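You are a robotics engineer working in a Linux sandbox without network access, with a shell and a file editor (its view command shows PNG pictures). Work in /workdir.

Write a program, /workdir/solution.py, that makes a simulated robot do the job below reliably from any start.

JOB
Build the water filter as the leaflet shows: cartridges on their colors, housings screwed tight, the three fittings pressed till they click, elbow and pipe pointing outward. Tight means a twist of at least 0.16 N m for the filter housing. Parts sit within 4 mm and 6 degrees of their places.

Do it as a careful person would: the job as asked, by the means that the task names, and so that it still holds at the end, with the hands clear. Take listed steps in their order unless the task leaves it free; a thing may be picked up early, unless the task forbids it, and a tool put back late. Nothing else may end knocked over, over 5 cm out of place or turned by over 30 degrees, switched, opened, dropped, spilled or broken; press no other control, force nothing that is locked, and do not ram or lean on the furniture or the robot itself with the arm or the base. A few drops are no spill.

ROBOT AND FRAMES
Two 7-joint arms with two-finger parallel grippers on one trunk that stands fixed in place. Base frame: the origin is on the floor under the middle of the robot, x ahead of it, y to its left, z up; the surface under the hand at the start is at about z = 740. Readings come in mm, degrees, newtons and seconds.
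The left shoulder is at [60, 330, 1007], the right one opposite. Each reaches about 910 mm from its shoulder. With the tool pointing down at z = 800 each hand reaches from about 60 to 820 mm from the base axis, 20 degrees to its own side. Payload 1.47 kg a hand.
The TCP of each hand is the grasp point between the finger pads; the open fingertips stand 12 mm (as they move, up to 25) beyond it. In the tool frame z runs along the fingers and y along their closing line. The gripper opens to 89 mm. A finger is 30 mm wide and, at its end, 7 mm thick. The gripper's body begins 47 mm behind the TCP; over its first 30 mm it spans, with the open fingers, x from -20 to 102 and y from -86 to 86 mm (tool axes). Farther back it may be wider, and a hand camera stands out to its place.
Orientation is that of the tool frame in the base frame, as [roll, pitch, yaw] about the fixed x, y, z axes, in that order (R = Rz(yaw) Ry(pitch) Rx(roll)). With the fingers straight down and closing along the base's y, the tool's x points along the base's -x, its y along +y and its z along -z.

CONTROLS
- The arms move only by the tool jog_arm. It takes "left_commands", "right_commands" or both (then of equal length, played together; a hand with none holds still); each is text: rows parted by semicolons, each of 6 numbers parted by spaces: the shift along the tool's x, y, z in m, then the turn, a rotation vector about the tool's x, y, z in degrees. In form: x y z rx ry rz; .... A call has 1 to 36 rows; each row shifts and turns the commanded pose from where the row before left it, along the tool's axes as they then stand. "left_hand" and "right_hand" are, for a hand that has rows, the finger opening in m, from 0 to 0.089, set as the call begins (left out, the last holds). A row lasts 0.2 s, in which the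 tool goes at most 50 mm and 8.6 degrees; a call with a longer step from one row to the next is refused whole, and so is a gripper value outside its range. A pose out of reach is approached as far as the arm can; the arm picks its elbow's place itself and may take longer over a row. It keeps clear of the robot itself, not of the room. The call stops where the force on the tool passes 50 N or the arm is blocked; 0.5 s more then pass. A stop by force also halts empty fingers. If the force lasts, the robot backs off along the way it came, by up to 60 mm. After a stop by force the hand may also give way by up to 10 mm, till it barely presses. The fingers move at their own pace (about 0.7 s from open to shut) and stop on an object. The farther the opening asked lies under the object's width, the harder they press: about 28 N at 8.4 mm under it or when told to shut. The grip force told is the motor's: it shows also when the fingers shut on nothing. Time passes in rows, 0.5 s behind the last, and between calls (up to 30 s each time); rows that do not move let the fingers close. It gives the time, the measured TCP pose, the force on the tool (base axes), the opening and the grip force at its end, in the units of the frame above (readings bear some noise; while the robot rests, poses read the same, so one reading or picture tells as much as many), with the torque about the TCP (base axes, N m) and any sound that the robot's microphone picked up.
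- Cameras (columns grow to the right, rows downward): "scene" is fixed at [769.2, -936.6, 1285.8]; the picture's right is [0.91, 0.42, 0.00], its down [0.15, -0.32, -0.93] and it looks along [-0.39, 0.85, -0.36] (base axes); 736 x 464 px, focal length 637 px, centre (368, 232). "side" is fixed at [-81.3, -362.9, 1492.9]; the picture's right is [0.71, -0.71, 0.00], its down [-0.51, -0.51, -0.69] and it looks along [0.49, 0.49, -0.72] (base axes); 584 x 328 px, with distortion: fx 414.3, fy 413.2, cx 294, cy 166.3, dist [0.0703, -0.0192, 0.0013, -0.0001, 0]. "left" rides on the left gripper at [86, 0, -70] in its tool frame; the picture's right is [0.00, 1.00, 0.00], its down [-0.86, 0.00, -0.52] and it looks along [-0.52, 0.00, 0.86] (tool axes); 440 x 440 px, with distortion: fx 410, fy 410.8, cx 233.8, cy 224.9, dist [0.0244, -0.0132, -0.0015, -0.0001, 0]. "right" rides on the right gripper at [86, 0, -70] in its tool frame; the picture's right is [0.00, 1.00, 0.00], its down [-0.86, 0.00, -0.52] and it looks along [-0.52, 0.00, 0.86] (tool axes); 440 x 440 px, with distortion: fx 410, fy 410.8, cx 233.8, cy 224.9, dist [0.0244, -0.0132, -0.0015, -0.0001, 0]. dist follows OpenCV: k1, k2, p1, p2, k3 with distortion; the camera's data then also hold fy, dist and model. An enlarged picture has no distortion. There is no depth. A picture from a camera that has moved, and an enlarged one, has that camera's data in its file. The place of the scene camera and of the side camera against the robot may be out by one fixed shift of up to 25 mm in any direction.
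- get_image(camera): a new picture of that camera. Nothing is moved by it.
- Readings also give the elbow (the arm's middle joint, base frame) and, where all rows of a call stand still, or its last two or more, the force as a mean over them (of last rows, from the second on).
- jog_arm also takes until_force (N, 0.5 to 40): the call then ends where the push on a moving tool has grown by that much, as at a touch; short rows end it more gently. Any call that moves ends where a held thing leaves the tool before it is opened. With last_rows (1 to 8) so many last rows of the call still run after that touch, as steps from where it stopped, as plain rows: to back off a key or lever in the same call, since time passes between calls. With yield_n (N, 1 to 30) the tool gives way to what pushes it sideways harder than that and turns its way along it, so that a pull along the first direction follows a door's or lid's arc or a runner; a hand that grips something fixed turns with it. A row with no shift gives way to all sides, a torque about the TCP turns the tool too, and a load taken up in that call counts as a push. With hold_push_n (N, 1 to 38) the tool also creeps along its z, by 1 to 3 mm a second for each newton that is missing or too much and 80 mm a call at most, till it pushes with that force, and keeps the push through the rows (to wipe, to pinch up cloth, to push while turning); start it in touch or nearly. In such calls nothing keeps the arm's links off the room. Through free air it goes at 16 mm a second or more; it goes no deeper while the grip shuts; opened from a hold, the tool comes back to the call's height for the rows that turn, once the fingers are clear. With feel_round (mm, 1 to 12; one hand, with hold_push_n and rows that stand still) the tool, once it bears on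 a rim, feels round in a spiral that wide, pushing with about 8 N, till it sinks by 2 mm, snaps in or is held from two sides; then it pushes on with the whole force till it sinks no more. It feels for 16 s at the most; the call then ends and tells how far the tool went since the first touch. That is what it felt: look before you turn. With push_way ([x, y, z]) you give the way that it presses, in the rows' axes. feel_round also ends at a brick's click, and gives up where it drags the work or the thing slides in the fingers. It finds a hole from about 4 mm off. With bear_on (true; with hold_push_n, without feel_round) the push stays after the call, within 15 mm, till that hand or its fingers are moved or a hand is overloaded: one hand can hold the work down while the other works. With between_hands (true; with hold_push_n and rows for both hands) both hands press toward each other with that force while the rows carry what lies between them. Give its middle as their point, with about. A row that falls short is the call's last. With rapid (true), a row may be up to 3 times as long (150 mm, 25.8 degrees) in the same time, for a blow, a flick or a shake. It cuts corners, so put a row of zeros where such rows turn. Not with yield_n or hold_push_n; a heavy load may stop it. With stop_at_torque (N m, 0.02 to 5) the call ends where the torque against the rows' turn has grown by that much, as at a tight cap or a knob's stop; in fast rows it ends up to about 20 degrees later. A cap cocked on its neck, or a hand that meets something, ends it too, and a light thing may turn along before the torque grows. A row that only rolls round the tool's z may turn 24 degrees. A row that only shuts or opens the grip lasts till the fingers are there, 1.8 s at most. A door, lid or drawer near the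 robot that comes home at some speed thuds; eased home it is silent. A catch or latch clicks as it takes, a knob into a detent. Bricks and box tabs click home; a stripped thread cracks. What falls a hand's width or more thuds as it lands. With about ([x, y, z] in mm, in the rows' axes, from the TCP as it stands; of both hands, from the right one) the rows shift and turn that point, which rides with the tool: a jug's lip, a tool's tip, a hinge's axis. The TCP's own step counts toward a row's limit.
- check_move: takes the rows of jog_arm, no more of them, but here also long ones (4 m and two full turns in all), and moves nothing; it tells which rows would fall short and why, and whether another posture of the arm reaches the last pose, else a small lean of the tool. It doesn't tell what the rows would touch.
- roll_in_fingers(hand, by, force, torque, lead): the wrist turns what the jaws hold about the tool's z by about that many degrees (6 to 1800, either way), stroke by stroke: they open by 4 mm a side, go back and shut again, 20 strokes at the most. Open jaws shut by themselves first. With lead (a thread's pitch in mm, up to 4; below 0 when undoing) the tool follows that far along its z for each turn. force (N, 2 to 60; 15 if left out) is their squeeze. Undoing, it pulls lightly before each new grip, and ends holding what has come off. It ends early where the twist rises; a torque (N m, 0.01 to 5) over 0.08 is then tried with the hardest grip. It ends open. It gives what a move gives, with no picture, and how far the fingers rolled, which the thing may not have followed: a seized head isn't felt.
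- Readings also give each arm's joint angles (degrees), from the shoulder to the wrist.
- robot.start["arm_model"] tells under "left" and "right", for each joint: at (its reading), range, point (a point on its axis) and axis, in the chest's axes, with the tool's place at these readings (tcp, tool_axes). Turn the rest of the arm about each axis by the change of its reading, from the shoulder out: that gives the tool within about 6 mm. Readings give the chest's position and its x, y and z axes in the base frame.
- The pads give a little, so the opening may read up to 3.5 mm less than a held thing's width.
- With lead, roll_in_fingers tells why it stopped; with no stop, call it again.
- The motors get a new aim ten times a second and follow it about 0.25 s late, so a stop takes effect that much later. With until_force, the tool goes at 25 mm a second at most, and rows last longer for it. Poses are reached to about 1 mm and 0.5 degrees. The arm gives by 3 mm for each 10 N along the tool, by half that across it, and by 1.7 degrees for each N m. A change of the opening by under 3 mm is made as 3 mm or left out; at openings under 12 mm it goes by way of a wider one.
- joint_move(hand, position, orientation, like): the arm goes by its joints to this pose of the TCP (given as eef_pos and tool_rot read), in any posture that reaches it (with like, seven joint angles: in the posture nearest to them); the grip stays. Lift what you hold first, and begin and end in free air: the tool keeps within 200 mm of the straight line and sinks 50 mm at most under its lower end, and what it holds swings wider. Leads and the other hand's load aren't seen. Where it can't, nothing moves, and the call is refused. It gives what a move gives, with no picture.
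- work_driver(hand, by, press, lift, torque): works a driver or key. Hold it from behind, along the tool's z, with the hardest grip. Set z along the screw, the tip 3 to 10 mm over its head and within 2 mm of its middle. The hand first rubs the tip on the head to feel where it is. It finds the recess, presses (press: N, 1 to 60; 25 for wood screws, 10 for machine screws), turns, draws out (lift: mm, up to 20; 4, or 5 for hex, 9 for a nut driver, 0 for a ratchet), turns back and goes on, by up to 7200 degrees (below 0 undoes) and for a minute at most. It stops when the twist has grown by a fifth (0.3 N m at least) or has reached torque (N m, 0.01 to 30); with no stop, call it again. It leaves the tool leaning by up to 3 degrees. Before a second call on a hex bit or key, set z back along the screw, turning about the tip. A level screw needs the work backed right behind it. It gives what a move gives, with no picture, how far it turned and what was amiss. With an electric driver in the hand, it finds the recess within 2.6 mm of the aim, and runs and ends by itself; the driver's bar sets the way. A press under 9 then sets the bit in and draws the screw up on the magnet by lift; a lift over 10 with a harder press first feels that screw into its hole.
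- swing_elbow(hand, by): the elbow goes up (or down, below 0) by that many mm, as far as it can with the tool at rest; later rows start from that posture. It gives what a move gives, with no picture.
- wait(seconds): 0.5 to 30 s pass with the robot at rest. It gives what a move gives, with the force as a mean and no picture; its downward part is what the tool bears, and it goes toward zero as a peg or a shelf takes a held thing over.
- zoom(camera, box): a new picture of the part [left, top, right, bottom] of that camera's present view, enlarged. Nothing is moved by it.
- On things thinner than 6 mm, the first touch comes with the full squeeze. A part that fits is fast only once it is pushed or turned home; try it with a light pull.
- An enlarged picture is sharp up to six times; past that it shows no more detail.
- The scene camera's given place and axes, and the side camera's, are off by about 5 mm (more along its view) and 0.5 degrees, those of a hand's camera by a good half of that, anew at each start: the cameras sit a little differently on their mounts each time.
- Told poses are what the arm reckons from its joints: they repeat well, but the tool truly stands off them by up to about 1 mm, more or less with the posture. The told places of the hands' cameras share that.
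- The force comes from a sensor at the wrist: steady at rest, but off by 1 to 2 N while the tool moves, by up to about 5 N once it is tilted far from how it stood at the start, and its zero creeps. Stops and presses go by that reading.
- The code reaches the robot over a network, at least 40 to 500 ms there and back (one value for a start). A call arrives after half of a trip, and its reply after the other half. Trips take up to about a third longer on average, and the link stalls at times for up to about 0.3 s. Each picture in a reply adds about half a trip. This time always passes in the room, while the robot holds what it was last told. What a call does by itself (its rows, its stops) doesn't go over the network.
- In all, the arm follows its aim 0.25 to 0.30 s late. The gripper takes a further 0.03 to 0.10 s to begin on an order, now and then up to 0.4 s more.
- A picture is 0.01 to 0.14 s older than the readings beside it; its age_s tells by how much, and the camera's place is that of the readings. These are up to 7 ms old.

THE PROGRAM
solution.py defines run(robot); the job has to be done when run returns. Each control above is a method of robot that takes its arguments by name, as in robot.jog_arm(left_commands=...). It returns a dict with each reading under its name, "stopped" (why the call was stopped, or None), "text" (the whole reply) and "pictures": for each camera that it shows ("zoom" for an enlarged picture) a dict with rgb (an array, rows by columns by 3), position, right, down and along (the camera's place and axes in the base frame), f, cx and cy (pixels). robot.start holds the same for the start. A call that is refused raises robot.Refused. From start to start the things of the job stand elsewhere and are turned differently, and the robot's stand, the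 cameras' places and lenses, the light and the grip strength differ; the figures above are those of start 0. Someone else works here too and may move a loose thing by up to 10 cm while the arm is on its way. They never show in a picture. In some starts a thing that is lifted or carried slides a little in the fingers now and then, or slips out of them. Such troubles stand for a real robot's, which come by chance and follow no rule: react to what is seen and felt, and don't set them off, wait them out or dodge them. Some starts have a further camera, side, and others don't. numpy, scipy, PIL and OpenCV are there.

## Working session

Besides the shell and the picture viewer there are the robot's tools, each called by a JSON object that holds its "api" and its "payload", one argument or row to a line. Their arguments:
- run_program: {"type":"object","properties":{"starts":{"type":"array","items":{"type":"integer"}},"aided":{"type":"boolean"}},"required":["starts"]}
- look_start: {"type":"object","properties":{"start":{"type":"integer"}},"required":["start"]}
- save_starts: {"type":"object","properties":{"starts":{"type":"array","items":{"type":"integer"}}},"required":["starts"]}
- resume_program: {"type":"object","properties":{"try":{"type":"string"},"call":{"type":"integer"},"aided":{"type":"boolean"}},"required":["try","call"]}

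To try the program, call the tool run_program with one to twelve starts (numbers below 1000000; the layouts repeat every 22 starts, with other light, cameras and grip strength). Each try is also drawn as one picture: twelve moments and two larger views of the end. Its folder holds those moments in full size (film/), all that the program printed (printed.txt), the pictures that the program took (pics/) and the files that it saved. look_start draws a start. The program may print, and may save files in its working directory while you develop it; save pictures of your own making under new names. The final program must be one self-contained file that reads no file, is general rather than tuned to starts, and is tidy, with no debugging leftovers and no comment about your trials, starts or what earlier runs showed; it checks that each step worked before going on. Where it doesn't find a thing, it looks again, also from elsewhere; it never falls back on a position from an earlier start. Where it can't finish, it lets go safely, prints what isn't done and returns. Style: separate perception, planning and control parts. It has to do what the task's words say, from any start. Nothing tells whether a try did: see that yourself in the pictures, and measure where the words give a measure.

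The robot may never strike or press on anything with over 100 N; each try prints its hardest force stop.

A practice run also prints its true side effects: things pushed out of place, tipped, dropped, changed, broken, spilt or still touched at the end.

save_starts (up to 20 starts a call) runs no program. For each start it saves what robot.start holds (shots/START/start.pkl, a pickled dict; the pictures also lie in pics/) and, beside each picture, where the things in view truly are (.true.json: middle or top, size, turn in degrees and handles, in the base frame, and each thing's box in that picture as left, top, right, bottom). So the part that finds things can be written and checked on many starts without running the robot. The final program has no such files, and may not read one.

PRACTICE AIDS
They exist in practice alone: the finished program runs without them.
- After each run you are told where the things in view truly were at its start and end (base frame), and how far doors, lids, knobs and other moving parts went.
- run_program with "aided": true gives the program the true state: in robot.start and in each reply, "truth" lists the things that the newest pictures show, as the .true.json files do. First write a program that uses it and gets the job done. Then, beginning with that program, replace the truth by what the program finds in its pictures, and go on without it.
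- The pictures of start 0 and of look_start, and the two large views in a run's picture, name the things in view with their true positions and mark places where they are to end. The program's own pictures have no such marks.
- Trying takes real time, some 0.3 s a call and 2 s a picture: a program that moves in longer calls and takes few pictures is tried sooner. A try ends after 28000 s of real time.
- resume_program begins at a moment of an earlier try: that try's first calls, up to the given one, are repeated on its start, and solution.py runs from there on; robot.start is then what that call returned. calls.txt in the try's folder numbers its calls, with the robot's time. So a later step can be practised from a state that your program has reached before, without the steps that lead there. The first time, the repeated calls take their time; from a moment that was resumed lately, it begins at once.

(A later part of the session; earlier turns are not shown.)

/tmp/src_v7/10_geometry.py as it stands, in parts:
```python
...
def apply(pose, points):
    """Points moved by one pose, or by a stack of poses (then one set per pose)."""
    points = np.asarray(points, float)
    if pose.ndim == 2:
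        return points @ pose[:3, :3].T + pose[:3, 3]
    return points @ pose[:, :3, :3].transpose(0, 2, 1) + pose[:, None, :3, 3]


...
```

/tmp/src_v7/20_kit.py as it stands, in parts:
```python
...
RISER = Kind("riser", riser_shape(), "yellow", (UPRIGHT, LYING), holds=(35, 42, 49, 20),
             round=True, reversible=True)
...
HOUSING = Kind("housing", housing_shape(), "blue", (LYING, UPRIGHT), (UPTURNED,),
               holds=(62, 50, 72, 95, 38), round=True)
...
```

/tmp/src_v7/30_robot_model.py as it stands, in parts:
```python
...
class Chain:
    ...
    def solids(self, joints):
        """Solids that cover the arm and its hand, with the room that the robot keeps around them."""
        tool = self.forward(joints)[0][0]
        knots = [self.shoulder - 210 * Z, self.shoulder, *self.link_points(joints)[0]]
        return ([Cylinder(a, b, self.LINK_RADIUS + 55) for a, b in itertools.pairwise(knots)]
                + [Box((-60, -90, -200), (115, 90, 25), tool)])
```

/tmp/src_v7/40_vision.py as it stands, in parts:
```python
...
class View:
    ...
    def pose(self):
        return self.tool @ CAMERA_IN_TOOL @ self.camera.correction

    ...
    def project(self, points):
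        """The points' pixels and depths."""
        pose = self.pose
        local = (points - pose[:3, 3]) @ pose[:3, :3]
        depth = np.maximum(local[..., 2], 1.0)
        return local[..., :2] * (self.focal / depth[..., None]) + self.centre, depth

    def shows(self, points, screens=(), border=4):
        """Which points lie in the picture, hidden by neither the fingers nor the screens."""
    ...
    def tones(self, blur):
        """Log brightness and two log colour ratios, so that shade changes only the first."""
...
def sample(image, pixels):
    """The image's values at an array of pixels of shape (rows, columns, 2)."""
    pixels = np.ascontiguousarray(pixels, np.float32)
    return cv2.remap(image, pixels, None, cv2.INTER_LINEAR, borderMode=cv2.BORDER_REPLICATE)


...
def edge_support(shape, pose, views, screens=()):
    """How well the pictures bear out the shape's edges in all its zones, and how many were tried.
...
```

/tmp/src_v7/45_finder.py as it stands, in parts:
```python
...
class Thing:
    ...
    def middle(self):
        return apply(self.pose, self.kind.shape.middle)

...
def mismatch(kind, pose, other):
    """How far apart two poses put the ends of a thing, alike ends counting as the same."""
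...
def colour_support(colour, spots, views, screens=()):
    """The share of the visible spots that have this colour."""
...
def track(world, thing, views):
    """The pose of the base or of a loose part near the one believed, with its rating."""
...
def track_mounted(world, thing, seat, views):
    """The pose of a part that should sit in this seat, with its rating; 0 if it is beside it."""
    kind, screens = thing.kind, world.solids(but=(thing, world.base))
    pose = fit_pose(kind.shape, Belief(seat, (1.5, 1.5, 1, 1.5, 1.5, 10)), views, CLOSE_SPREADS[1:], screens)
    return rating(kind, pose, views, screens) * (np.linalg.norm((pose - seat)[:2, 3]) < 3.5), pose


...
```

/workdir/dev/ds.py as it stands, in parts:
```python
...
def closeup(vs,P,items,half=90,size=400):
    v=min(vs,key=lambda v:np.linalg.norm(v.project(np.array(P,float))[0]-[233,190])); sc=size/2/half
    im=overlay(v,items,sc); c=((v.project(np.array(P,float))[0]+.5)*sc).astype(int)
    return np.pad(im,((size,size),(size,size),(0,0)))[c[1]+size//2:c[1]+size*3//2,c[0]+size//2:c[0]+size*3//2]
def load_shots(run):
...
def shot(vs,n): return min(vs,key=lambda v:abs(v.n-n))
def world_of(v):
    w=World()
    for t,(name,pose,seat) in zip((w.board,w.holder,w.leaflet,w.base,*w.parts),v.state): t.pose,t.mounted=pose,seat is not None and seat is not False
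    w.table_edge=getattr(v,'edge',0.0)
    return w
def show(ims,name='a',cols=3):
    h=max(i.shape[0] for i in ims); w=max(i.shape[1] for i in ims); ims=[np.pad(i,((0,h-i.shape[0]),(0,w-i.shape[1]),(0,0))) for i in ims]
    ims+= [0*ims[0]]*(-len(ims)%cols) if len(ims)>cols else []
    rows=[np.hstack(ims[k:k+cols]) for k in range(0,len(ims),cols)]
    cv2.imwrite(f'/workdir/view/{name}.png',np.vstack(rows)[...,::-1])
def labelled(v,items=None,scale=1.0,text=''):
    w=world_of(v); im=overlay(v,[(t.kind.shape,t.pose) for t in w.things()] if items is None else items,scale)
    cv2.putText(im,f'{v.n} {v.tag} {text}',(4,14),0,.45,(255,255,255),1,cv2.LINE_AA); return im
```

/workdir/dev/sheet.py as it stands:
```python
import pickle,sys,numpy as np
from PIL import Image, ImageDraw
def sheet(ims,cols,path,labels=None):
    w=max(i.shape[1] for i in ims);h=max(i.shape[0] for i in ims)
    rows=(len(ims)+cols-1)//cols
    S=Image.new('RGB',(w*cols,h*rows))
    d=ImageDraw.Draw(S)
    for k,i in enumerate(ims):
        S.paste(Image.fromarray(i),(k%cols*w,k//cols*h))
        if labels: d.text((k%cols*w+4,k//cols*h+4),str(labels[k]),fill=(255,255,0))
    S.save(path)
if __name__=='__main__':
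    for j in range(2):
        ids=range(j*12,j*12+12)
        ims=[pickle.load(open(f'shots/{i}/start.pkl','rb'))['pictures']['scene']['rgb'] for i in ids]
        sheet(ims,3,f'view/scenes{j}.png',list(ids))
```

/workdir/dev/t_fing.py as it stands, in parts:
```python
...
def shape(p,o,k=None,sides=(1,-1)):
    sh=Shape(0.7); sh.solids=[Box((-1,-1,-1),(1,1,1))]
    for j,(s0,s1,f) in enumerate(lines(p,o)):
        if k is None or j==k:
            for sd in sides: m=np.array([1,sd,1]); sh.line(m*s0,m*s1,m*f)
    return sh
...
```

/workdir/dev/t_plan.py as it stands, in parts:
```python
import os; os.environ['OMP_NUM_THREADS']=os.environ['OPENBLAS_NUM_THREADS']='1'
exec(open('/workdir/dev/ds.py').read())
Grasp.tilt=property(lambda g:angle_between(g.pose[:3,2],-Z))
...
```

View /workdir/view/a.png

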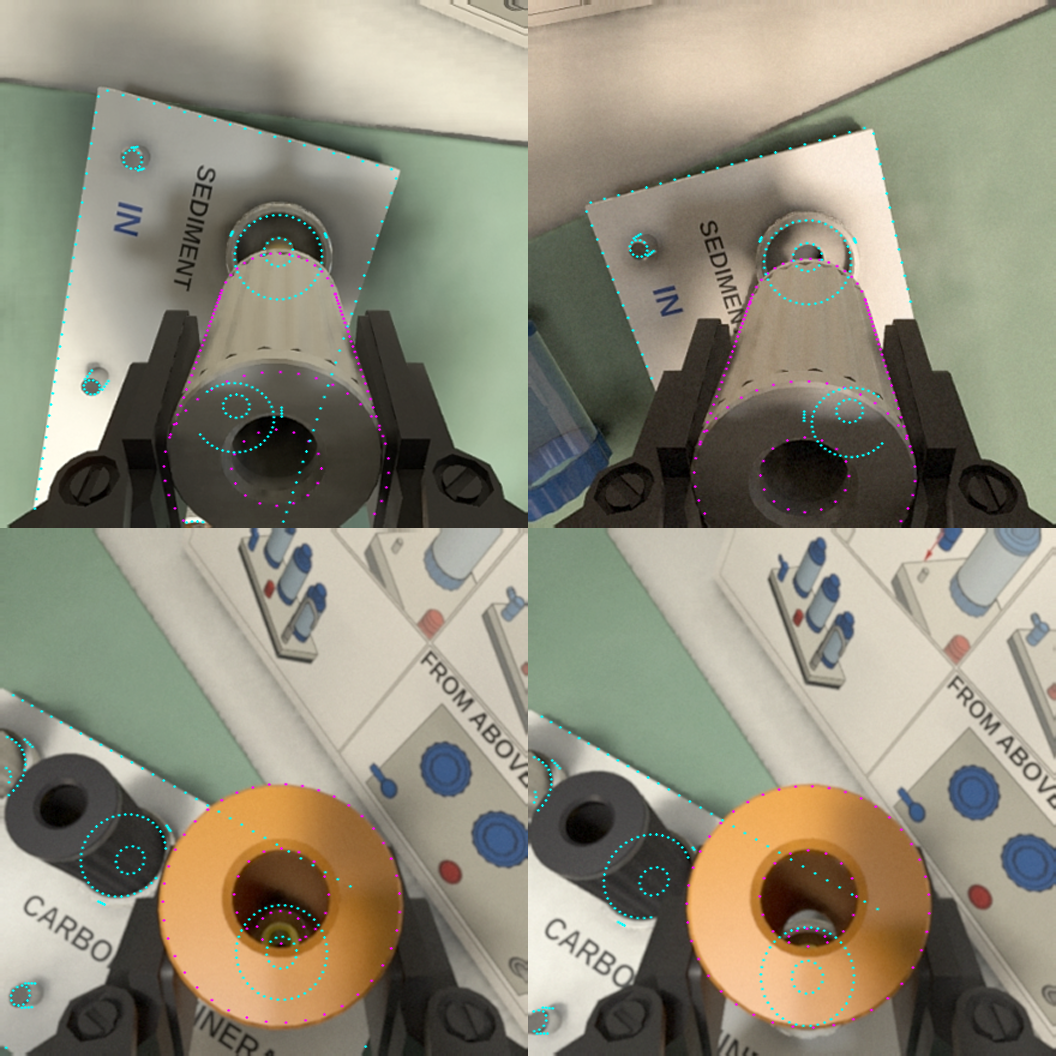

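```bash
cd /workdir && cat > dev/t.py <<'E'
exec(open('/workdir/dev/ds.py').read())
ims=[]
vs=load_shots('023_start98')
for n in (42,60,64,67):
    v=shot(vs,n); w=world_of(v); th=[p for p in w.parts if p.kind is RISER and (n==42 and abs(p.middle[0]-449)<5 or n>42 and abs(p.middle[0]-405)<5)][0]
    sc=w.solids(but=(th,w.base)); r,p=track_mounted(w,th,th.pose,[v])
    sp=apply(p,RISER.shape.spots); sh=v.shows(sp,sc); t=sample(v.tones(1.0)-v.camera.grey,v.project(sp[sh])[0][None])[0]
    print(v.n,v.hand,round(r,2),edge_support(RISER.shape,p,[v],sc),round(colour_support('yellow',sp,[v],sc),2),v.camera.grey.round(2).tolist(),np.degrees(np.arctan2(t[:,2],t[:,1])).round()[::4],np.hypot(t[:,1],t[:,2]).round(2)[::4].tolist())
    ims.append(closeup([v],th.middle,[(RISER.shape,p)],70,400))
vs=load_shots('023_start95')
v=shot(vs,196); ims.append(labelled(v)); 
show(ims)
w=world_of(v); th=[p for p in w.parts if p.kind is HOUSING and abs(p.middle[1]-191)<5][0]; print(th.pose.round(2).tolist()); r,p=track(w,th,[v]); print(p.round(2).tolist(), mismatch(HOUSING,p,th.pose))
E
python3 dev/t.py
```

```text
42 left 0.6 (0.6683294898186959, 86) 0.99 [5.099999904632568, -0.05999999865889549, -0.009999999776482582] [-84. -85. -86. -84. -86. -84. -84. -85. -84.] [0.9900000095367432, 0.9900000095367432, 1.0099999904632568, 1.059999942779541, 0.9800000190734863, 1.100000023841858, 1.0700000524520874, 0.9700000286102295, 1.0700000524520874]
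60 left 0.33 (0.44241654158713845, 112) 0.75 [5.099999904632568, -0.05999999865889549, -0.009999999776482582] [-78. -77. -77. -81. -78. -78. -81. -79. -79. -81. -82.] [0.6200000047683716, 0.5099999904632568, 0.4099999964237213, 0.8899999856948853, 0.6399999856948853, 0.6399999856948853, 0.9100000262260437, 0.7300000190734863, 0.7400000095367432, 0.9399999976158142, 0.9300000071525574]
64 left 0.29 (0.7656825405780244, 47) 0.29 [5.099999904632568, -0.05999999865889549, -0.009999999776482582] [-75. -78. -77. -75. -78. -77. -75. -78. -77. -75. -78.] [0.3499999940395355, 0.5, 0.4699999988079071, 0.36000001430511475, 0.5, 0.4699999988079071, 0.3700000047683716, 0.5, 0.4699999988079071, 0.3700000047683716, 0.5]
67 left 0.31 (0.4164080650734773, 112) 0.74 [5.099999904632568, -0.05999999865889549, -0.009999999776482582] [-79. -77. -79. -81. -79. -81. -82. -81. -81. -83. -81.] [0.5699999928474426, 0.30000001192092896, 0.5600000023841858, 0.6899999976158142, 0.5799999833106995, 0.6600000262260437, 0.7300000190734863, 0.6899999976158142, 0.800000011920929, 0.9200000166893005, 0.7799999713897705]
[[-0.02, 0.44, 0.9, 564.23], [-0.01, -0.9, 0.44, 166.51], [1.0, 0.0, 0.02, 779.89], [0.0, 0.0, 0.0, 1.0]]
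[[-0.41, 0.18, 0.89, 564.23], [0.8, -0.41, 0.45, 166.43], [0.45, 0.89, 0.02, 779.84], [0.0, 0.0, 0.0, 1.0]] 0.19787149710425833
```

View /workdir/view/a.png

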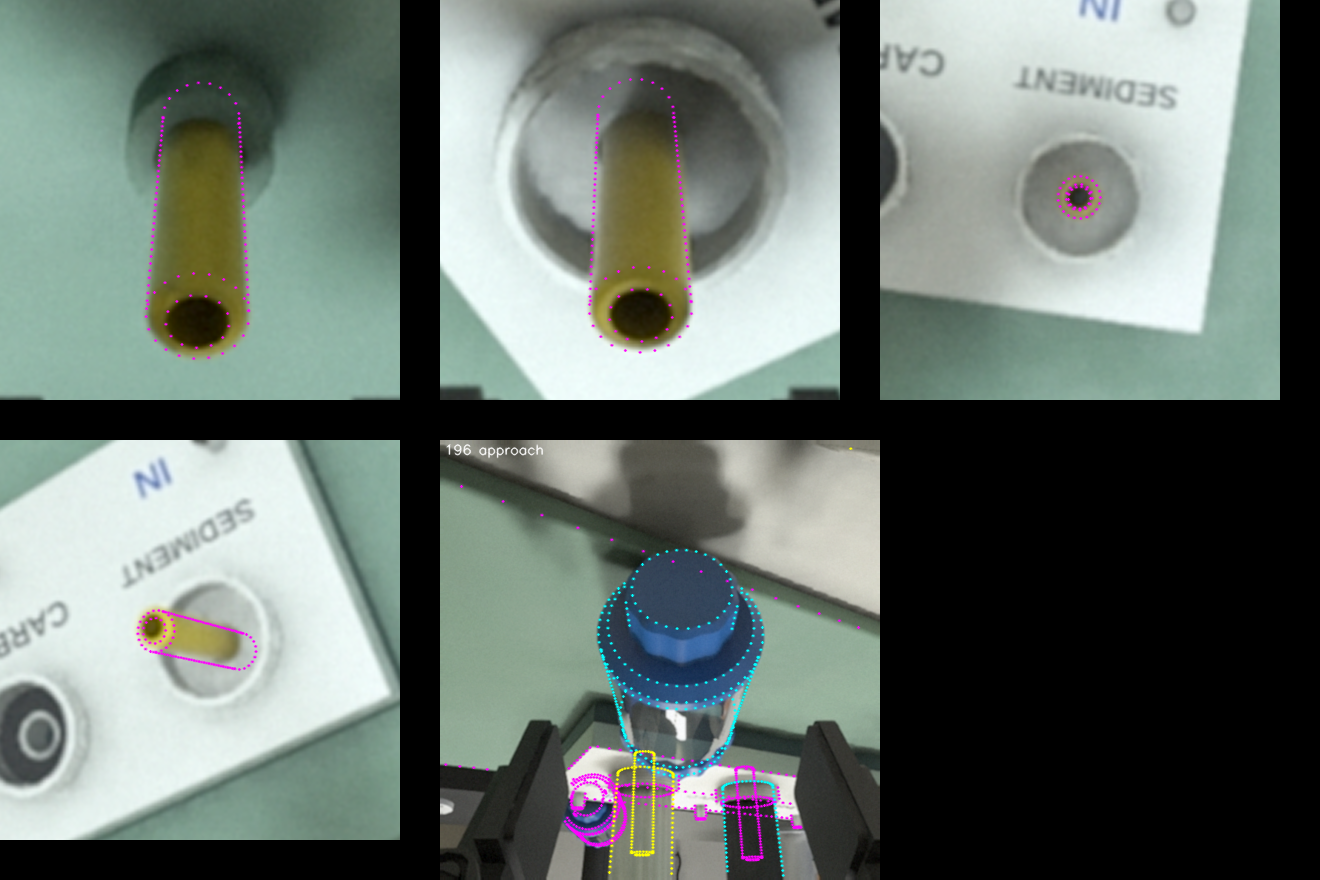

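```bash
cd /workdir && wc -l src/*.py && cat src/00_head.py src/10_geometry.py src/20_kit.py
```

```text
    18 src/00_head.py
   287 src/10_geometry.py
   169 src/20_kit.py
   169 src/30_robot_model.py
   213 src/40_vision.py
   412 src/45_finder.py
   599 src/50_planning.py
   205 src/60_control.py
   142 src/65_scout.py
   254 src/70_skills.py
   138 src/80_job.py
  2606 total
"""Builds the water filter with two arms.

Parts of this file: geometry, the kit's models, the robot's model, perception,
planning, control and the job itself. Lengths are in mm, angles in degrees
unless a name says otherwise, and a pose is a 4 x 4 matrix.
"""
import copy
import heapq
import itertools
from contextlib import contextmanager
from dataclasses import dataclass, field, replace
from functools import cached_property, lru_cache

import cv2
import numpy as np
from scipy.spatial import distance
from scipy.spatial.transform import Rotation


# =============================================================================
# Geometry
# =============================================================================

X, Y, Z = np.eye(3)


def unit(v):
    v = np.asarray(v, float)
    return v / np.maximum(np.linalg.norm(v, axis=-1, keepdims=True), 1e-12)


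def make_pose(rotation=None, position=(0, 0, 0)):
    pose = np.eye(4)
    if rotation is not None:
        pose[:3, :3] = rotation
    pose[:3, 3] = position
    return pose


def shift(x, y=None, z=None):
    return make_pose(position=x if y is None else (x, y, z))


def turn(axis, degrees, about=(0, 0, 0)):
    rotation = Rotation.from_rotvec(unit(axis) * np.radians(degrees)).as_matrix()
    return make_pose(rotation, np.asarray(about) - rotation @ about)


def inverse(pose):
    return np.linalg.inv(pose)


def apply(pose, points):
    """Points moved by one pose, or by a stack of poses (then one set per pose)."""
    points = np.asarray(points, float)
    if pose.ndim == 2:
        return points @ pose[:3, :3].T + pose[:3, 3]
    return points @ pose[:, :3, :3].transpose(0, 2, 1) + pose[:, None, :3, 3]


def rotation_vector(rotation):
    return Rotation.from_matrix(rotation).as_rotvec()


def angle_between(a, b):
    return np.degrees(np.arccos(np.clip(unit(a) @ unit(b), -1, 1)))


def heading(v):
    return np.degrees(np.arctan2(v[1], v[0]))


def wrap(degrees):
    return (degrees + 180) % 360 - 180


def level(degrees):
    """The horizontal unit vector with this heading."""
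    return np.array([np.cos(np.radians(degrees)), np.sin(np.radians(degrees)), 0])


def perpendicular(axis):
    return unit(np.cross(axis, X if abs(axis[0]) < 0.8 else Y))


def nudged(pose, step, pivot):
    """The pose turned by step[3:] (radians) about the pivot, then shifted by step[:3]."""
    rotation = Rotation.from_rotvec(step[3:]).as_matrix()
    return make_pose(rotation, pivot - rotation @ pivot + step[:3]) @ pose


def difference(pose, reference, local_point):
    """The step for nudged() that leads from the reference to the pose."""
    return np.r_[apply(pose, local_point) - apply(reference, local_point),
                 rotation_vector(pose[:3, :3] @ reference[:3, :3].T)]


def thinned(items, count):
    """At most `count` of the items, evenly picked."""
    return items[np.linspace(0, len(items) - 1, min(count, len(items))).round().astype(int)]


def ramp(value, zero, one):
    return np.clip((value - zero) / (one - zero), 0, 1)


def straight(start, end, stride):
    """Poses on the straight way from start (left out) to end, `stride` mm or 6 degrees apart."""
    step = difference(end, start, np.zeros(3))
    count = int(np.ceil(max(np.linalg.norm(step[:3]) / stride, np.degrees(np.linalg.norm(step[3:])) / 6, 1)))
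    return [nudged(start, step * k / count, start[:3, 3]) for k in range(1, count + 1)]


class Box:
    def __init__(self, low, high, pose=None):
        low, high = np.array(low, float), np.array(high, float)
        self.half = np.abs(high - low) / 2
        self.pose = (np.eye(4) if pose is None else pose) @ shift((low + high) / 2)
        self.centre, self.reach, self.volume = self.pose[:3, 3], np.linalg.norm(self.half), 8 * self.half.prod()

    def moved(self, pose):
        return Box(-self.half, self.half, pose @ self.pose)

    def distance(self, points):
        over = np.abs((points - self.centre) @ self.pose[:3, :3]) - self.half
        outside = np.maximum(over, 0)
        return np.sqrt((outside * outside).sum(-1)) + np.minimum(over.max(-1), 0)

    def hides(self, points, eye):
        start = (points - self.centre) @ self.pose[:3, :3]
        ray = (eye - points) @ self.pose[:3, :3] + 1e-9
        one, other = (-self.half - start) / ray, (self.half - start) / ray
        enter, leave = np.minimum(one, other).max(-1), np.maximum(one, other).min(-1)
        return (enter < leave) & (leave > 0) & (enter < 1)

    def surface(self, spacing):
        axes = [np.linspace(-h, h, int(np.ceil(2 * h / spacing)) + 1) for h in self.half]
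        grid = np.stack(np.meshgrid(*axes), -1).reshape(-1, 3)
        return apply(self.pose, grid[(np.abs(grid) >= self.half - 1e-6).any(1)])


class Cylinder:
    def __init__(self, start, end, radius):
        self.start, self.end = np.array(start, float), np.array(end, float)
        self.radius, self.axis = radius, unit(self.end - self.start)
        self.centre = (self.start + self.end) / 2
        self.half = np.linalg.norm(self.end - self.start) / 2
        self.reach, self.volume = np.hypot(self.half, radius), 2 * np.pi * radius ** 2 * self.half

    def moved(self, pose):
        return Cylinder(apply(pose, self.start), apply(pose, self.end), self.radius)

    def distance(self, points):
        offset = points - self.centre
        along = offset @ self.axis
        radial = np.sqrt(np.maximum((offset * offset).sum(-1) - along ** 2, 0)) - self.radius
        axial = np.abs(along) - self.half
        return (np.hypot(np.maximum(radial, 0), np.maximum(axial, 0))
                + np.minimum(np.maximum(radial, axial), 0))

    def hides(self, points, eye):
        start, ray = points - self.centre, eye - points
        height, climb = start @ self.axis, ray @ self.axis + 1e-9
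        a = np.maximum((ray * ray).sum(-1) - climb ** 2, 1e-9)
        b = (start * ray).sum(-1) - height * climb
        square = b * b - a * ((start * start).sum(-1) - height ** 2 - self.radius ** 2)
        root = np.sqrt(np.maximum(square, 0))
        one, other = (-self.half - height) / climb, (self.half - height) / climb
        enter = np.maximum((-b - root) / a, np.minimum(one, other))
        leave = np.minimum((-b + root) / a, np.maximum(one, other))
        return (square > 0) & (enter < leave) & (leave > 0) & (enter < 1)

    def surface(self, spacing):
        u = perpendicular(self.axis)
        angles = np.linspace(0, 2 * np.pi, max(6, int(2 * np.pi * self.radius / spacing)), False)
        ring = self.radius * (np.outer(np.cos(angles), u)
                              + np.outer(np.sin(angles), np.cross(self.axis, u)))
        middles = np.linspace(self.start, self.end, int(np.ceil(2 * self.half / spacing)) + 1)
        return (middles[:, None] + ring).reshape(-1, 3)


class Shape:
    """A rigid thing: the solids that fill it and the edges that a camera sees on it.

    Edges are fixed ones (rims and straight lines) and the outlines of cones,
    which depend on the viewpoint.
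    """

    def __init__(self, spacing, solids, spots=None):
        self.spacing, self.solids = spacing, solids
        self.points = np.vstack([solid.surface(2.5 * spacing) for solid in solids])
        self.middle = (self.points.min(0) + self.points.max(0)) / 2
        self.centroid = np.average([solid.centre for solid in solids], 0, [solid.volume for solid in solids])
        self.zones = self.points[:1]            # points spread evenly over the shape
        while len(self.zones) < 8:
            gaps = np.linalg.norm(self.points[:, None] - self.zones, axis=2).min(1)
            self.zones = np.vstack([self.zones, self.points[gaps.argmax()]])
        if spots is None:
            spots = np.vstack([Cylinder(s.start + 0.2 * (s.end - s.start), s.end - 0.2 * (s.end - s.start),
                                        0.6 * s.radius).surface(4 * spacing) for s in solids])
        self.spots = np.array(spots, float)     # points that show the thing's own colour
        self.covers = []                        # solids that it carries, which may hide those
        self.fixed = np.zeros((0, 3, 3))        # point, tangent, way out of the material
        self.cones = np.zeros((0, 8))           # centre, axis, radius, slope
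        self.bands = np.zeros((0, 9))           # opaque cones: start, axis, length, radii

    @cached_property
    def skin(self):
        """Points that cover the solids closely."""
        return np.vstack([solid.surface(1.5) for solid in self.solids])

    def lathe(self, profile, origin=(0, 0, 0), axis=Z, clear=()):
        """Adds a surface of revolution.

        The profile lists (radius, height, shows as a rim), with the material on
        its left. Segments named in `clear` are transparent.
        """
        origin, axis = np.array(origin, float), unit(axis)
        u = perpendicular(axis)
        corners = np.array([p[:2] for p in profile], float)
        steps = np.diff(corners, axis=0)
        normals = unit(np.c_[steps[:, 1], -steps[:, 0]])
        for k, (radius, height, is_rim) in enumerate(profile):
            if is_rim:
                count = max(12, int(2 * np.pi * radius / self.spacing))
                angles = np.linspace(0, 2 * np.pi, count, False)
                out = np.outer(np.cos(angles), u) + np.outer(np.sin(angles), np.cross(axis, u))
                free = unit(normals[max(k - 1, 0):k + 1].sum(0))
                self._add_fixed(origin + height * axis + radius * out, np.cross(axis, out),
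                                free[0] * out + free[1] * axis)
        for k, ((r0, h0), (r1, h1)) in enumerate(zip(corners, corners[1:])):
            if k not in clear:
                band = np.r_[origin + h0 * axis, axis, (h1 - h0) or 0.01, r0, r1]
                self.bands = np.vstack([self.bands, band])
            if h1 - h0 >= 2 and abs(r1 - r0) < 2 * (h1 - h0):
                count = max(1, round((h1 - h0) / self.spacing))
                for t in (np.arange(count) + 0.5) / count:
                    self.cones = np.vstack([self.cones, np.r_[
                        origin + (h0 + t * (h1 - h0)) * axis, axis,
                        r0 + t * (r1 - r0), (r1 - r0) / (h1 - h0)]])

    def line(self, start, end, free, spacing=None):
        start, end = np.array(start, float), np.array(end, float)
        count = max(1, int(np.linalg.norm(end - start) / (spacing or self.spacing)))
        points = start + np.outer((np.arange(count) + 0.5) / count, end - start)
        self._add_fixed(points, unit(end - start) + 0 * points, unit(free) + 0 * points)

    def polygon(self, corners, up=Z, spacing=None):
        """Adds the edges of a face whose corners run anticlockwise about `up`."""
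        corners = np.array(corners, float)
        for start, end in zip(corners, np.roll(corners, -1, axis=0)):
            self.line(start, end, np.cross(unit(end - start), up) + up, spacing)

    def carrying(self, loads):
        """A copy that also has the edges of other shapes, each given with its pose on this one."""
        whole = copy.copy(self)
        for shape, pose in loads:
            whole.covers = whole.covers + [solid.moved(pose) for solid in shape.solids]
            turned = make_pose(pose[:3, :3])
            points, tangents, free = shape.fixed.transpose(1, 0, 2)
            whole._add_fixed(apply(pose, points), apply(turned, tangents), apply(turned, free))
            whole.cones, whole.bands = (
                np.vstack([own, np.c_[apply(pose, new[:, :3]), apply(turned, new[:, 3:6]), new[:, 6:]]])
                for own, new in ((whole.cones, shape.cones), (whole.bands, shape.bands)))
        return whole

    def _add_fixed(self, points, tangents, free):
        self.fixed = np.concatenate([self.fixed, np.stack([points, tangents, free], 1)])

    def edges(self, eye):
        """Points and tangents of the edges that show from `eye` (in the shape's frame)."""
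        centre, axis = self.cones[:, :3], self.cones[:, 3:6]
        radius, slope = self.cones[:, 6:7], self.cones[:, 7:8]
        height = ((eye - centre) * axis).sum(1, keepdims=True)
        aside = eye - centre - height * axis
        cosine = (radius + slope * height) / (np.linalg.norm(aside, axis=1, keepdims=True) + 1e-9)
        sine = np.sqrt(np.maximum(1 - cosine ** 2, 0))
        found = [self.fixed]
        for side in (1, -1):
            out = cosine * unit(aside) + side * sine * np.cross(axis, unit(aside))
            outline = np.stack([centre + radius * out, unit(axis + slope * out), out], 1)
            found.append(outline[np.abs(cosine[:, 0]) < 0.95])
        points, tangents, free = np.concatenate(found).transpose(1, 0, 2)
        shown = ~self.hides(points + 0.3 * free, eye)
        return points[shown], tangents[shown]

    def hides(self, points, eye):
        start, axis = self.bands[:, :3], self.bands[:, 3:6]
        length, r0, r1 = self.bands[:, 6:].T
        ray = eye - points
        height, climb = points @ axis.T - (start * axis).sum(1), ray @ axis.T
        slope = (r1 - r0) / length
        radius, growth = r0 + slope * height, slope * climb
        a = (ray * ray).sum(1)[:, None] - climb ** 2 - growth ** 2 + 1e-9
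        b = (points * ray).sum(1)[:, None] - ray @ start.T - height * climb - radius * growth
        c = ((points ** 2).sum(1)[:, None] - 2 * points @ start.T + (start ** 2).sum(1)
             - height ** 2 - radius ** 2)
        square = b * b - a * c
        root = np.sqrt(np.maximum(square, 0))
        hidden = np.zeros(len(points), bool)
        for t in ((-b - root) / a, (-b + root) / a):
            part = (height + t * climb) / length
            hidden |= ((square > 0) & (t > 0) & (t < 1) & (part >= 0) & (part <= 1)).any(1)
        return hidden


# =============================================================================
# The kit's models
# =============================================================================
# A part's frame has its origin in the middle of the end that meets the base,
# z along its axis and x toward its barb or spout. The base's frame lies on its
# plate, with x from IN to OUT and y from the pins to the sockets. The board's
# frame lies on its top, with x toward the risers' holders and y toward the
# leaflet. The leaflet's frame lies under the middle of its lower edge.

TABLE_TOP = 740.0
BOARD_THICKNESS = 12.0
BOARD_HALF = np.array([420.0, 165.0])
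BASE_HALF = np.array([140.0, 70.0])
BASE_THICKNESS = 32.0
NECK_HEIGHT = 12.0
PIN_HEIGHT = 13.0
RISER_DEPTH = 16.0
SOCKETS = [np.array([x, 26.0, 0]) for x in (-88, 0, 88)]
PINS = {"elbow": np.array([-115.0, -47, 0]), "knob": np.array([0.0, -47, 0]),
        "pipe": np.array([115.0, -47, 0])}
RISER_HOLDERS = [np.array([205.0, y, 0]) for y in (-30, 40, 110)]
PIPE_HOLDER = np.array([300.0, -60, 0])
HOLDER_HEIGHT = 22.0
HOUSING_BORE = Cylinder(-Z, 85 * Z, 25)
THREAD_LEAD = 2.1                   # mm a turn
THREAD_LENGTH = 6.3


def rectangle(half, height=0.0):
    return [(x * half[0], y * half[1], height) for x, y in ((-1, -1), (1, -1), (1, 1), (-1, 1))]


def base_shape():
    solids = [Box((*-BASE_HALF, -BASE_THICKNESS), (*BASE_HALF, 0))]
    solids += [Cylinder(socket, socket + NECK_HEIGHT * Z, 24.5) for socket in SOCKETS]
    solids += [Cylinder(pin, pin + PIN_HEIGHT * Z, 5) for pin in PINS.values()]
    shape = Shape(3.0, solids, [(x, y, 0) for x in (44, -44, 130, -130) for y in (0, 60, -62)])
    shape.polygon(rectangle(BASE_HALF), spacing=7)
    for socket in SOCKETS:
        shape.lathe([(24.3, 0, 0), (24.3, 11.4, 0), (20.3, 11.4, 1), (20.3, 0, 0), (7.1, 0, 1),
                     (7.1, -12, 0)], socket)
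    for pin in PINS.values():
        shape.lathe([(5, 0, 0), (5, 12, 0), (4, 13, 1), (0, 13, 0)], pin)
    return shape


def holder_shape():
    shape = Shape(2.5, [Cylinder((0, 0, 0), HOLDER_HEIGHT * Z, 15.5)])
    shape.lathe([(15.4, 0, 0), (15.4, 21, 0), (14.6, 22, 0), (11.4, 22, 1), (11.4, 0, 0)])
    return shape


def board_shape():
    solids = [Box((*-BOARD_HALF, -BOARD_THICKNESS), (*BOARD_HALF, 0))]
    solids += [Cylinder(place, place + 16 * Z, 12.5) for place in RISER_HOLDERS]
    shape = Shape(12.0, solids, [(x, y, 0) for x in range(-400, 401, 100) for y in (-150, 0, 150)])
    shape.polygon(rectangle(BOARD_HALF))
    return shape


def leaflet_shape():
    face = shift(0, 0, 3) @ turn(X, 62)
    discs = [(52, 61, 0), (95, 61, 0), (138, 61, 0)]
    solids = [Box((-212, 0, -6), (212, 297, 0), face), Box((-210, 45, -70), (210, 220, 0), face),
              Box((-213, -5, 0), (213, 195, 4)), Box((-210, 12, 0), (210, 100, 25))]
    shape = Shape(10.0, solids, apply(face, [discs[1], discs[0], discs[2], (-118, 83, 0),
                                             (-96, 75, 0), (-73, 66, 0)]))
    for corners in ([(-210, 0, 0), (210, 0, 0), (210, 297, 0), (-210, 297, 0)],
                    [(27, 12, 0), (163, 12, 0), (163, 83, 0), (27, 83, 0)]):
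        shape.polygon(apply(face, corners), face[:3, 2])
    shape.spacing = 3.0
    for disc in discs:
        shape.lathe([(14, 0, 1), (0, 0, 0)], apply(face, disc), face[:3, 2])
    return shape


def riser_shape():
    shape = Shape(2.0, [Cylinder((0, 0, 0), 68 * Z, 7)])
    shape.lathe([(4.3, 5, 0), (4.3, 0, 1), (5.8, 0, 0), (7, 1.2, 1), (7, 66.8, 1), (5.8, 68, 0),
                 (4.3, 68, 1), (4.3, 63, 0)])
    return shape


def cartridge_shape():
    shape = Shape(3.0, [Cylinder((0, 0, 0), 80 * Z, 20)])
    shape.lathe([(8, 10, 0), (8, 1.5, 1), (9.5, 0, 0), (19.7, 0.3, 1), (19.7, 79.7, 1),
                 (9.5, 80, 0), (8, 78.5, 1), (8, 70, 0)])
    return shape


def housing_shape():
    shape = Shape(3.0, [Cylinder((0, 0, 0), 93 * Z, 28.6), Cylinder(93 * Z, 110 * Z, 17)])
    shape.lathe([(25.5, 0, 0), (28.3, 0, 1), (28.3, 16, 1), (27.7, 16, 0), (27.7, 84, 1),
                 (27.7, 89, 1), (24, 93, 1), (16.9, 93, 0), (16.9, 108, 0), (14.7, 110, 1),
                 (0, 110, 0)], clear=(3,))
    return shape


def knob_shape():
    shape = Shape(2.0, [Cylinder((0, 0, 0), 24 * Z, 14)])
    shape.lathe([(5.2, 8, 0), (5.2, 1.2, 1), (6.4, 0, 0), (13.9, 0.3, 1), (13.9, 21, 1),
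                 (11, 24, 1), (0, 24, 0)])
    return shape


def elbow_shape():
    barb = 24.1 * Z
    shape = Shape(2.0, [Cylinder((0, 0, 0), 34 * Z, 12), Cylinder(barb + 12 * X, barb + 29 * X, 6.2),
                        Cylinder(barb + 29 * X, barb + 35 * X, 4.5)])
    shape.lathe([(5.2, 8, 0), (5.2, 1.2, 1), (6.4, 0, 0), (11.9, 0.3, 1), (11.9, 14, 1),
                 (11.9, 32, 1), (10, 34, 1), (0, 34, 0)])
    shape.lathe([(5.4, 11, 0), (5.4, 21, 0), (6.4, 21, 0), (5, 27, 0), (6.4, 27, 0), (4, 35, 1),
                 (0, 35, 0)], barb, X)
    return shape


def pipe_shape():
    def arc(centre, radius, headings):
        return [np.array(centre) + radius * level(angle)[[0, 2, 1]] for angle in headings]

    path = np.array([40 * Z, *arc((22, 0, 103), 22, (180, 157, 135, 112, 90)),
                     *arc((43, 0, 113), 12, (90, 60, 30, 0)), (55, 0, 100)])
    tube = [Cylinder(path[a], path[b], 4.9) for a, b in itertools.pairwise((0, 1, 3, 5, 6, 8, 10))]
    shape = Shape(2.5, [Cylinder((0, 0, 0), 40 * Z, 11), *tube])
    shape.lathe([(5.2, 8, 0), (5.2, 1.2, 0), (6.4, 0, 0), (10.9, 0.3, 1), (10.9, 14, 1),
                 (10.9, 38.2, 1), (9.5, 40, 0), (0, 40, 0)])
    for start, end in itertools.pairwise(path):
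        shape.lathe([(4.8, 0, 0), (4.8, np.linalg.norm(end - start), 0)], start, end - start)
    shape.lathe([(4.8, -1, 0), (4.8, 0, 1), (0, 0, 0)], path[-1], -Z)
    return shape


@dataclass(eq=False)
class Kind:
    """What a thing looks like, how it can rest on a level top, and where it may be held."""
    name: str
    shape: Shape
    colour: str
    rests: tuple
    rare_rests: tuple = ()
    holds: tuple = ()               # heights on the part for the pads' lowest corner
    round: bool = False             # the same however it is turned about its axis
    reversible: bool = False        # the same with either end up

    @property
    def length(self):
        return self.shape.points[:, 2].max()


UPRIGHT, LYING, UPTURNED = np.eye(4), turn(Y, -90), turn(X, 180)
BOARD = Kind("board", board_shape(), "green", (UPRIGHT,))
LEAFLET = Kind("leaflet", leaflet_shape(), "blue", (UPRIGHT,))
BASE = Kind("base", base_shape(), "white", (UPRIGHT,))
HOLDER = Kind("holder", holder_shape(), "green", (UPRIGHT,), round=True)
RISER = Kind("riser", riser_shape(), "yellow", (UPRIGHT, LYING), holds=(35, 42, 49, 20),
             round=True, reversible=True)
CARTRIDGES = {colour: Kind(f"{colour} cartridge", cartridge_shape(), colour, (UPRIGHT, LYING),
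                           holds=(34, 46, 22, 58), round=True, reversible=True)
              for colour in ("orange", "black", "white")}
HOUSING = Kind("housing", housing_shape(), "blue", (LYING, UPRIGHT), (UPTURNED,),
               holds=(62, 50, 72, 95, 38), round=True)
KNOB = Kind("knob", knob_shape(), "red", (UPRIGHT, LYING, UPTURNED), holds=(3, 8, 13), round=True)
ELBOW = Kind("elbow", elbow_shape(), "blue",
             (turn(Y, 12) @ turn(X, 90), turn(Y, 12) @ turn(X, -90), UPRIGHT), (UPTURNED,),
             holds=(3, 7, 12, 18))
PIPE = Kind("pipe", pipe_shape(), "steel", (turn(X, 94), turn(X, -94)), (UPRIGHT,),
            holds=(94, 43, 4, 14, 24, 55))
PARTS = [HOUSING] * 3 + [RISER] * 3 + [KNOB, ELBOW, *CARTRIDGES.values(), PIPE]
```

```bash
cd /workdir && cat src/80_job.py
```

```text
# =============================================================================
# The job
# =============================================================================

MOST_MOVES = 20         # for one step, setbacks included


@dataclass(eq=False)
class Step:
    """One part of the leaflet's list; the target's pose is in the base's frame."""
    kind: Kind
    target: Target
    part: Thing = None


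def leaflet_steps(colours):
    """Risers, cartridges on their colours, housings, and then the three fittings."""
    steps = [Step(RISER, Target(shift(socket - RISER_DEPTH * Z), RISER_DEPTH + NECK_HEIGHT, 7))
             for socket in SOCKETS]
    steps += [Step(CARTRIDGES[colour], Target(shift(socket), RISER.length - RISER_DEPTH, 5))
              for socket, colour in zip(SOCKETS, colours)]
    steps += [Step(HOUSING, Target(shift(socket + THREAD_LENGTH * Z), 80 - THREAD_LENGTH, 3.5))
              for socket in SOCKETS]
    return steps + [Step(kind, Target(shift(PINS[kind.name] + Z) @ turn(Z, angle), PIN_HEIGHT, 6, 3.5))
                    for kind, angle in ((KNOB, 0), (ELBOW, 180), (PIPE, 0))]


class Job:
    """Goes through the leaflet's steps, each time doing what the state of things calls for."""

    def __init__(self, robot):
        self.rig, self.world = Rig(robot), World()
        self.planner = Planner(self.world, self.rig.arms)
        self.motion = Motion(self.planner)
        self.scout = Scout(self.world, self.planner, self.motion)
        self.hands = Hands(self.world, self.planner, self.motion, self.scout)
        self.steps = None       # those that are still to do

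    def build(self):
        if self.persist(self.prepare):
            while self.steps and self.persist(lambda: self.advance(self.steps[0])):
                self.steps.pop(0)
                self.rig.sounds.clear()
                self.planner.failed.clear()
        self.persist(self.stand_clear, 4)
        if self.steps is None:
            print("Not done: nothing is built, as the kit couldn't be made out.")
        elif self.steps:
            print("Not done: " + ", ".join(step.kind.name for step in self.steps) + ".")
        else:
            print("The water filter is built.")

    def persist(self, task, most=MOST_MOVES):
        """Calls the task till it says that it is done, recovering from setbacks; tells if it got done."""
        setback = None
        for _ in range(most):
            try:
                if setback:
                    self.recover(setback)
                setback = None
                if task():
                    return True
            except Setback as error:
                print(f"Setback: {error}.")
                setback = error
        return False

    def recover(self, setback):
        arm = self.planner.active
        if arm is not None:
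            self.hands.withdraw(arm)
            if arm.load:
                self.hands.put_aside(arm)
        if isinstance(setback, Bump) and self.steps:
            self.scout.review()

    def prepare(self):
        if self.world.board.pose is None:
            self.scout.take_stock()
        self.steps = leaflet_steps(self.scout.read_colours())
        return True

    def stand_clear(self):
        for arm in self.rig.arms:
            if arm.load:
                self.hands.put_aside(arm)
        for arm in sorted(self.rig.arms, key=lambda arm: arm is not self.planner.active):
            self.motion.park(arm)
        return True

    def advance(self, step):
        """Does the next thing that the step needs; tells whether it needed nothing more."""
        base = self.world.base
        if base.doubted:
            self.scout.locate(base)
        goal = replace(step.target, pose=base.pose @ step.target.pose)
        for thing in self.world.parts:
            if thing.doubted:
                self.scout.locate(thing, goal.pose if thing is step.part else None)
        part = step.part
        if part is None or not part.mounted:
            self.bring(step, goal)
            return False
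        part.fast |= part.kind.name in PINS and "snap" in self.rig.sounds
        if part.askew(goal.pose) > (6 if part.fast else 2.5):
            self.hands.align(part, goal.pose)
        elif part.kind is HOUSING and not part.fast:
            self.hands.screw(part)
        elif part.kind.name in PINS and not part.fast:
            self.hands.press(part, goal.pose)
        else:
            return True
        return False

    def bring(self, step, goal):
        """Carries the handiest part of the step's kind to the goal, or a stage nearer to it."""
        spare = [part for part in self.world.parts if part.kind is step.kind and not part.mounted]
        known = [part for part in spare if part.pose is not None]
        known.sort(key=lambda part: (part is not step.part, np.linalg.norm(part.middle - goal.pose[:3, 3])))
        for step.part in known:
            move = self.planner.plan(step.part, goal)
            if move:
                return self.hands.carry(step.part, move)
        for step.part in known:
            if not step.part.inspected:
                return self.scout.locate(step.part, goal.pose)
            push = self.planner.shoving(step.part)
            if push:
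                return self.hands.shove(step.part, *push)
        for step.part in spare:
            self.scout.locate(step.part, goal.pose)
        if len(known) == len(spare):
            raise Setback(f"no hand gets at the {step.kind.name}")


def run(robot):
    Job(robot).build()
```

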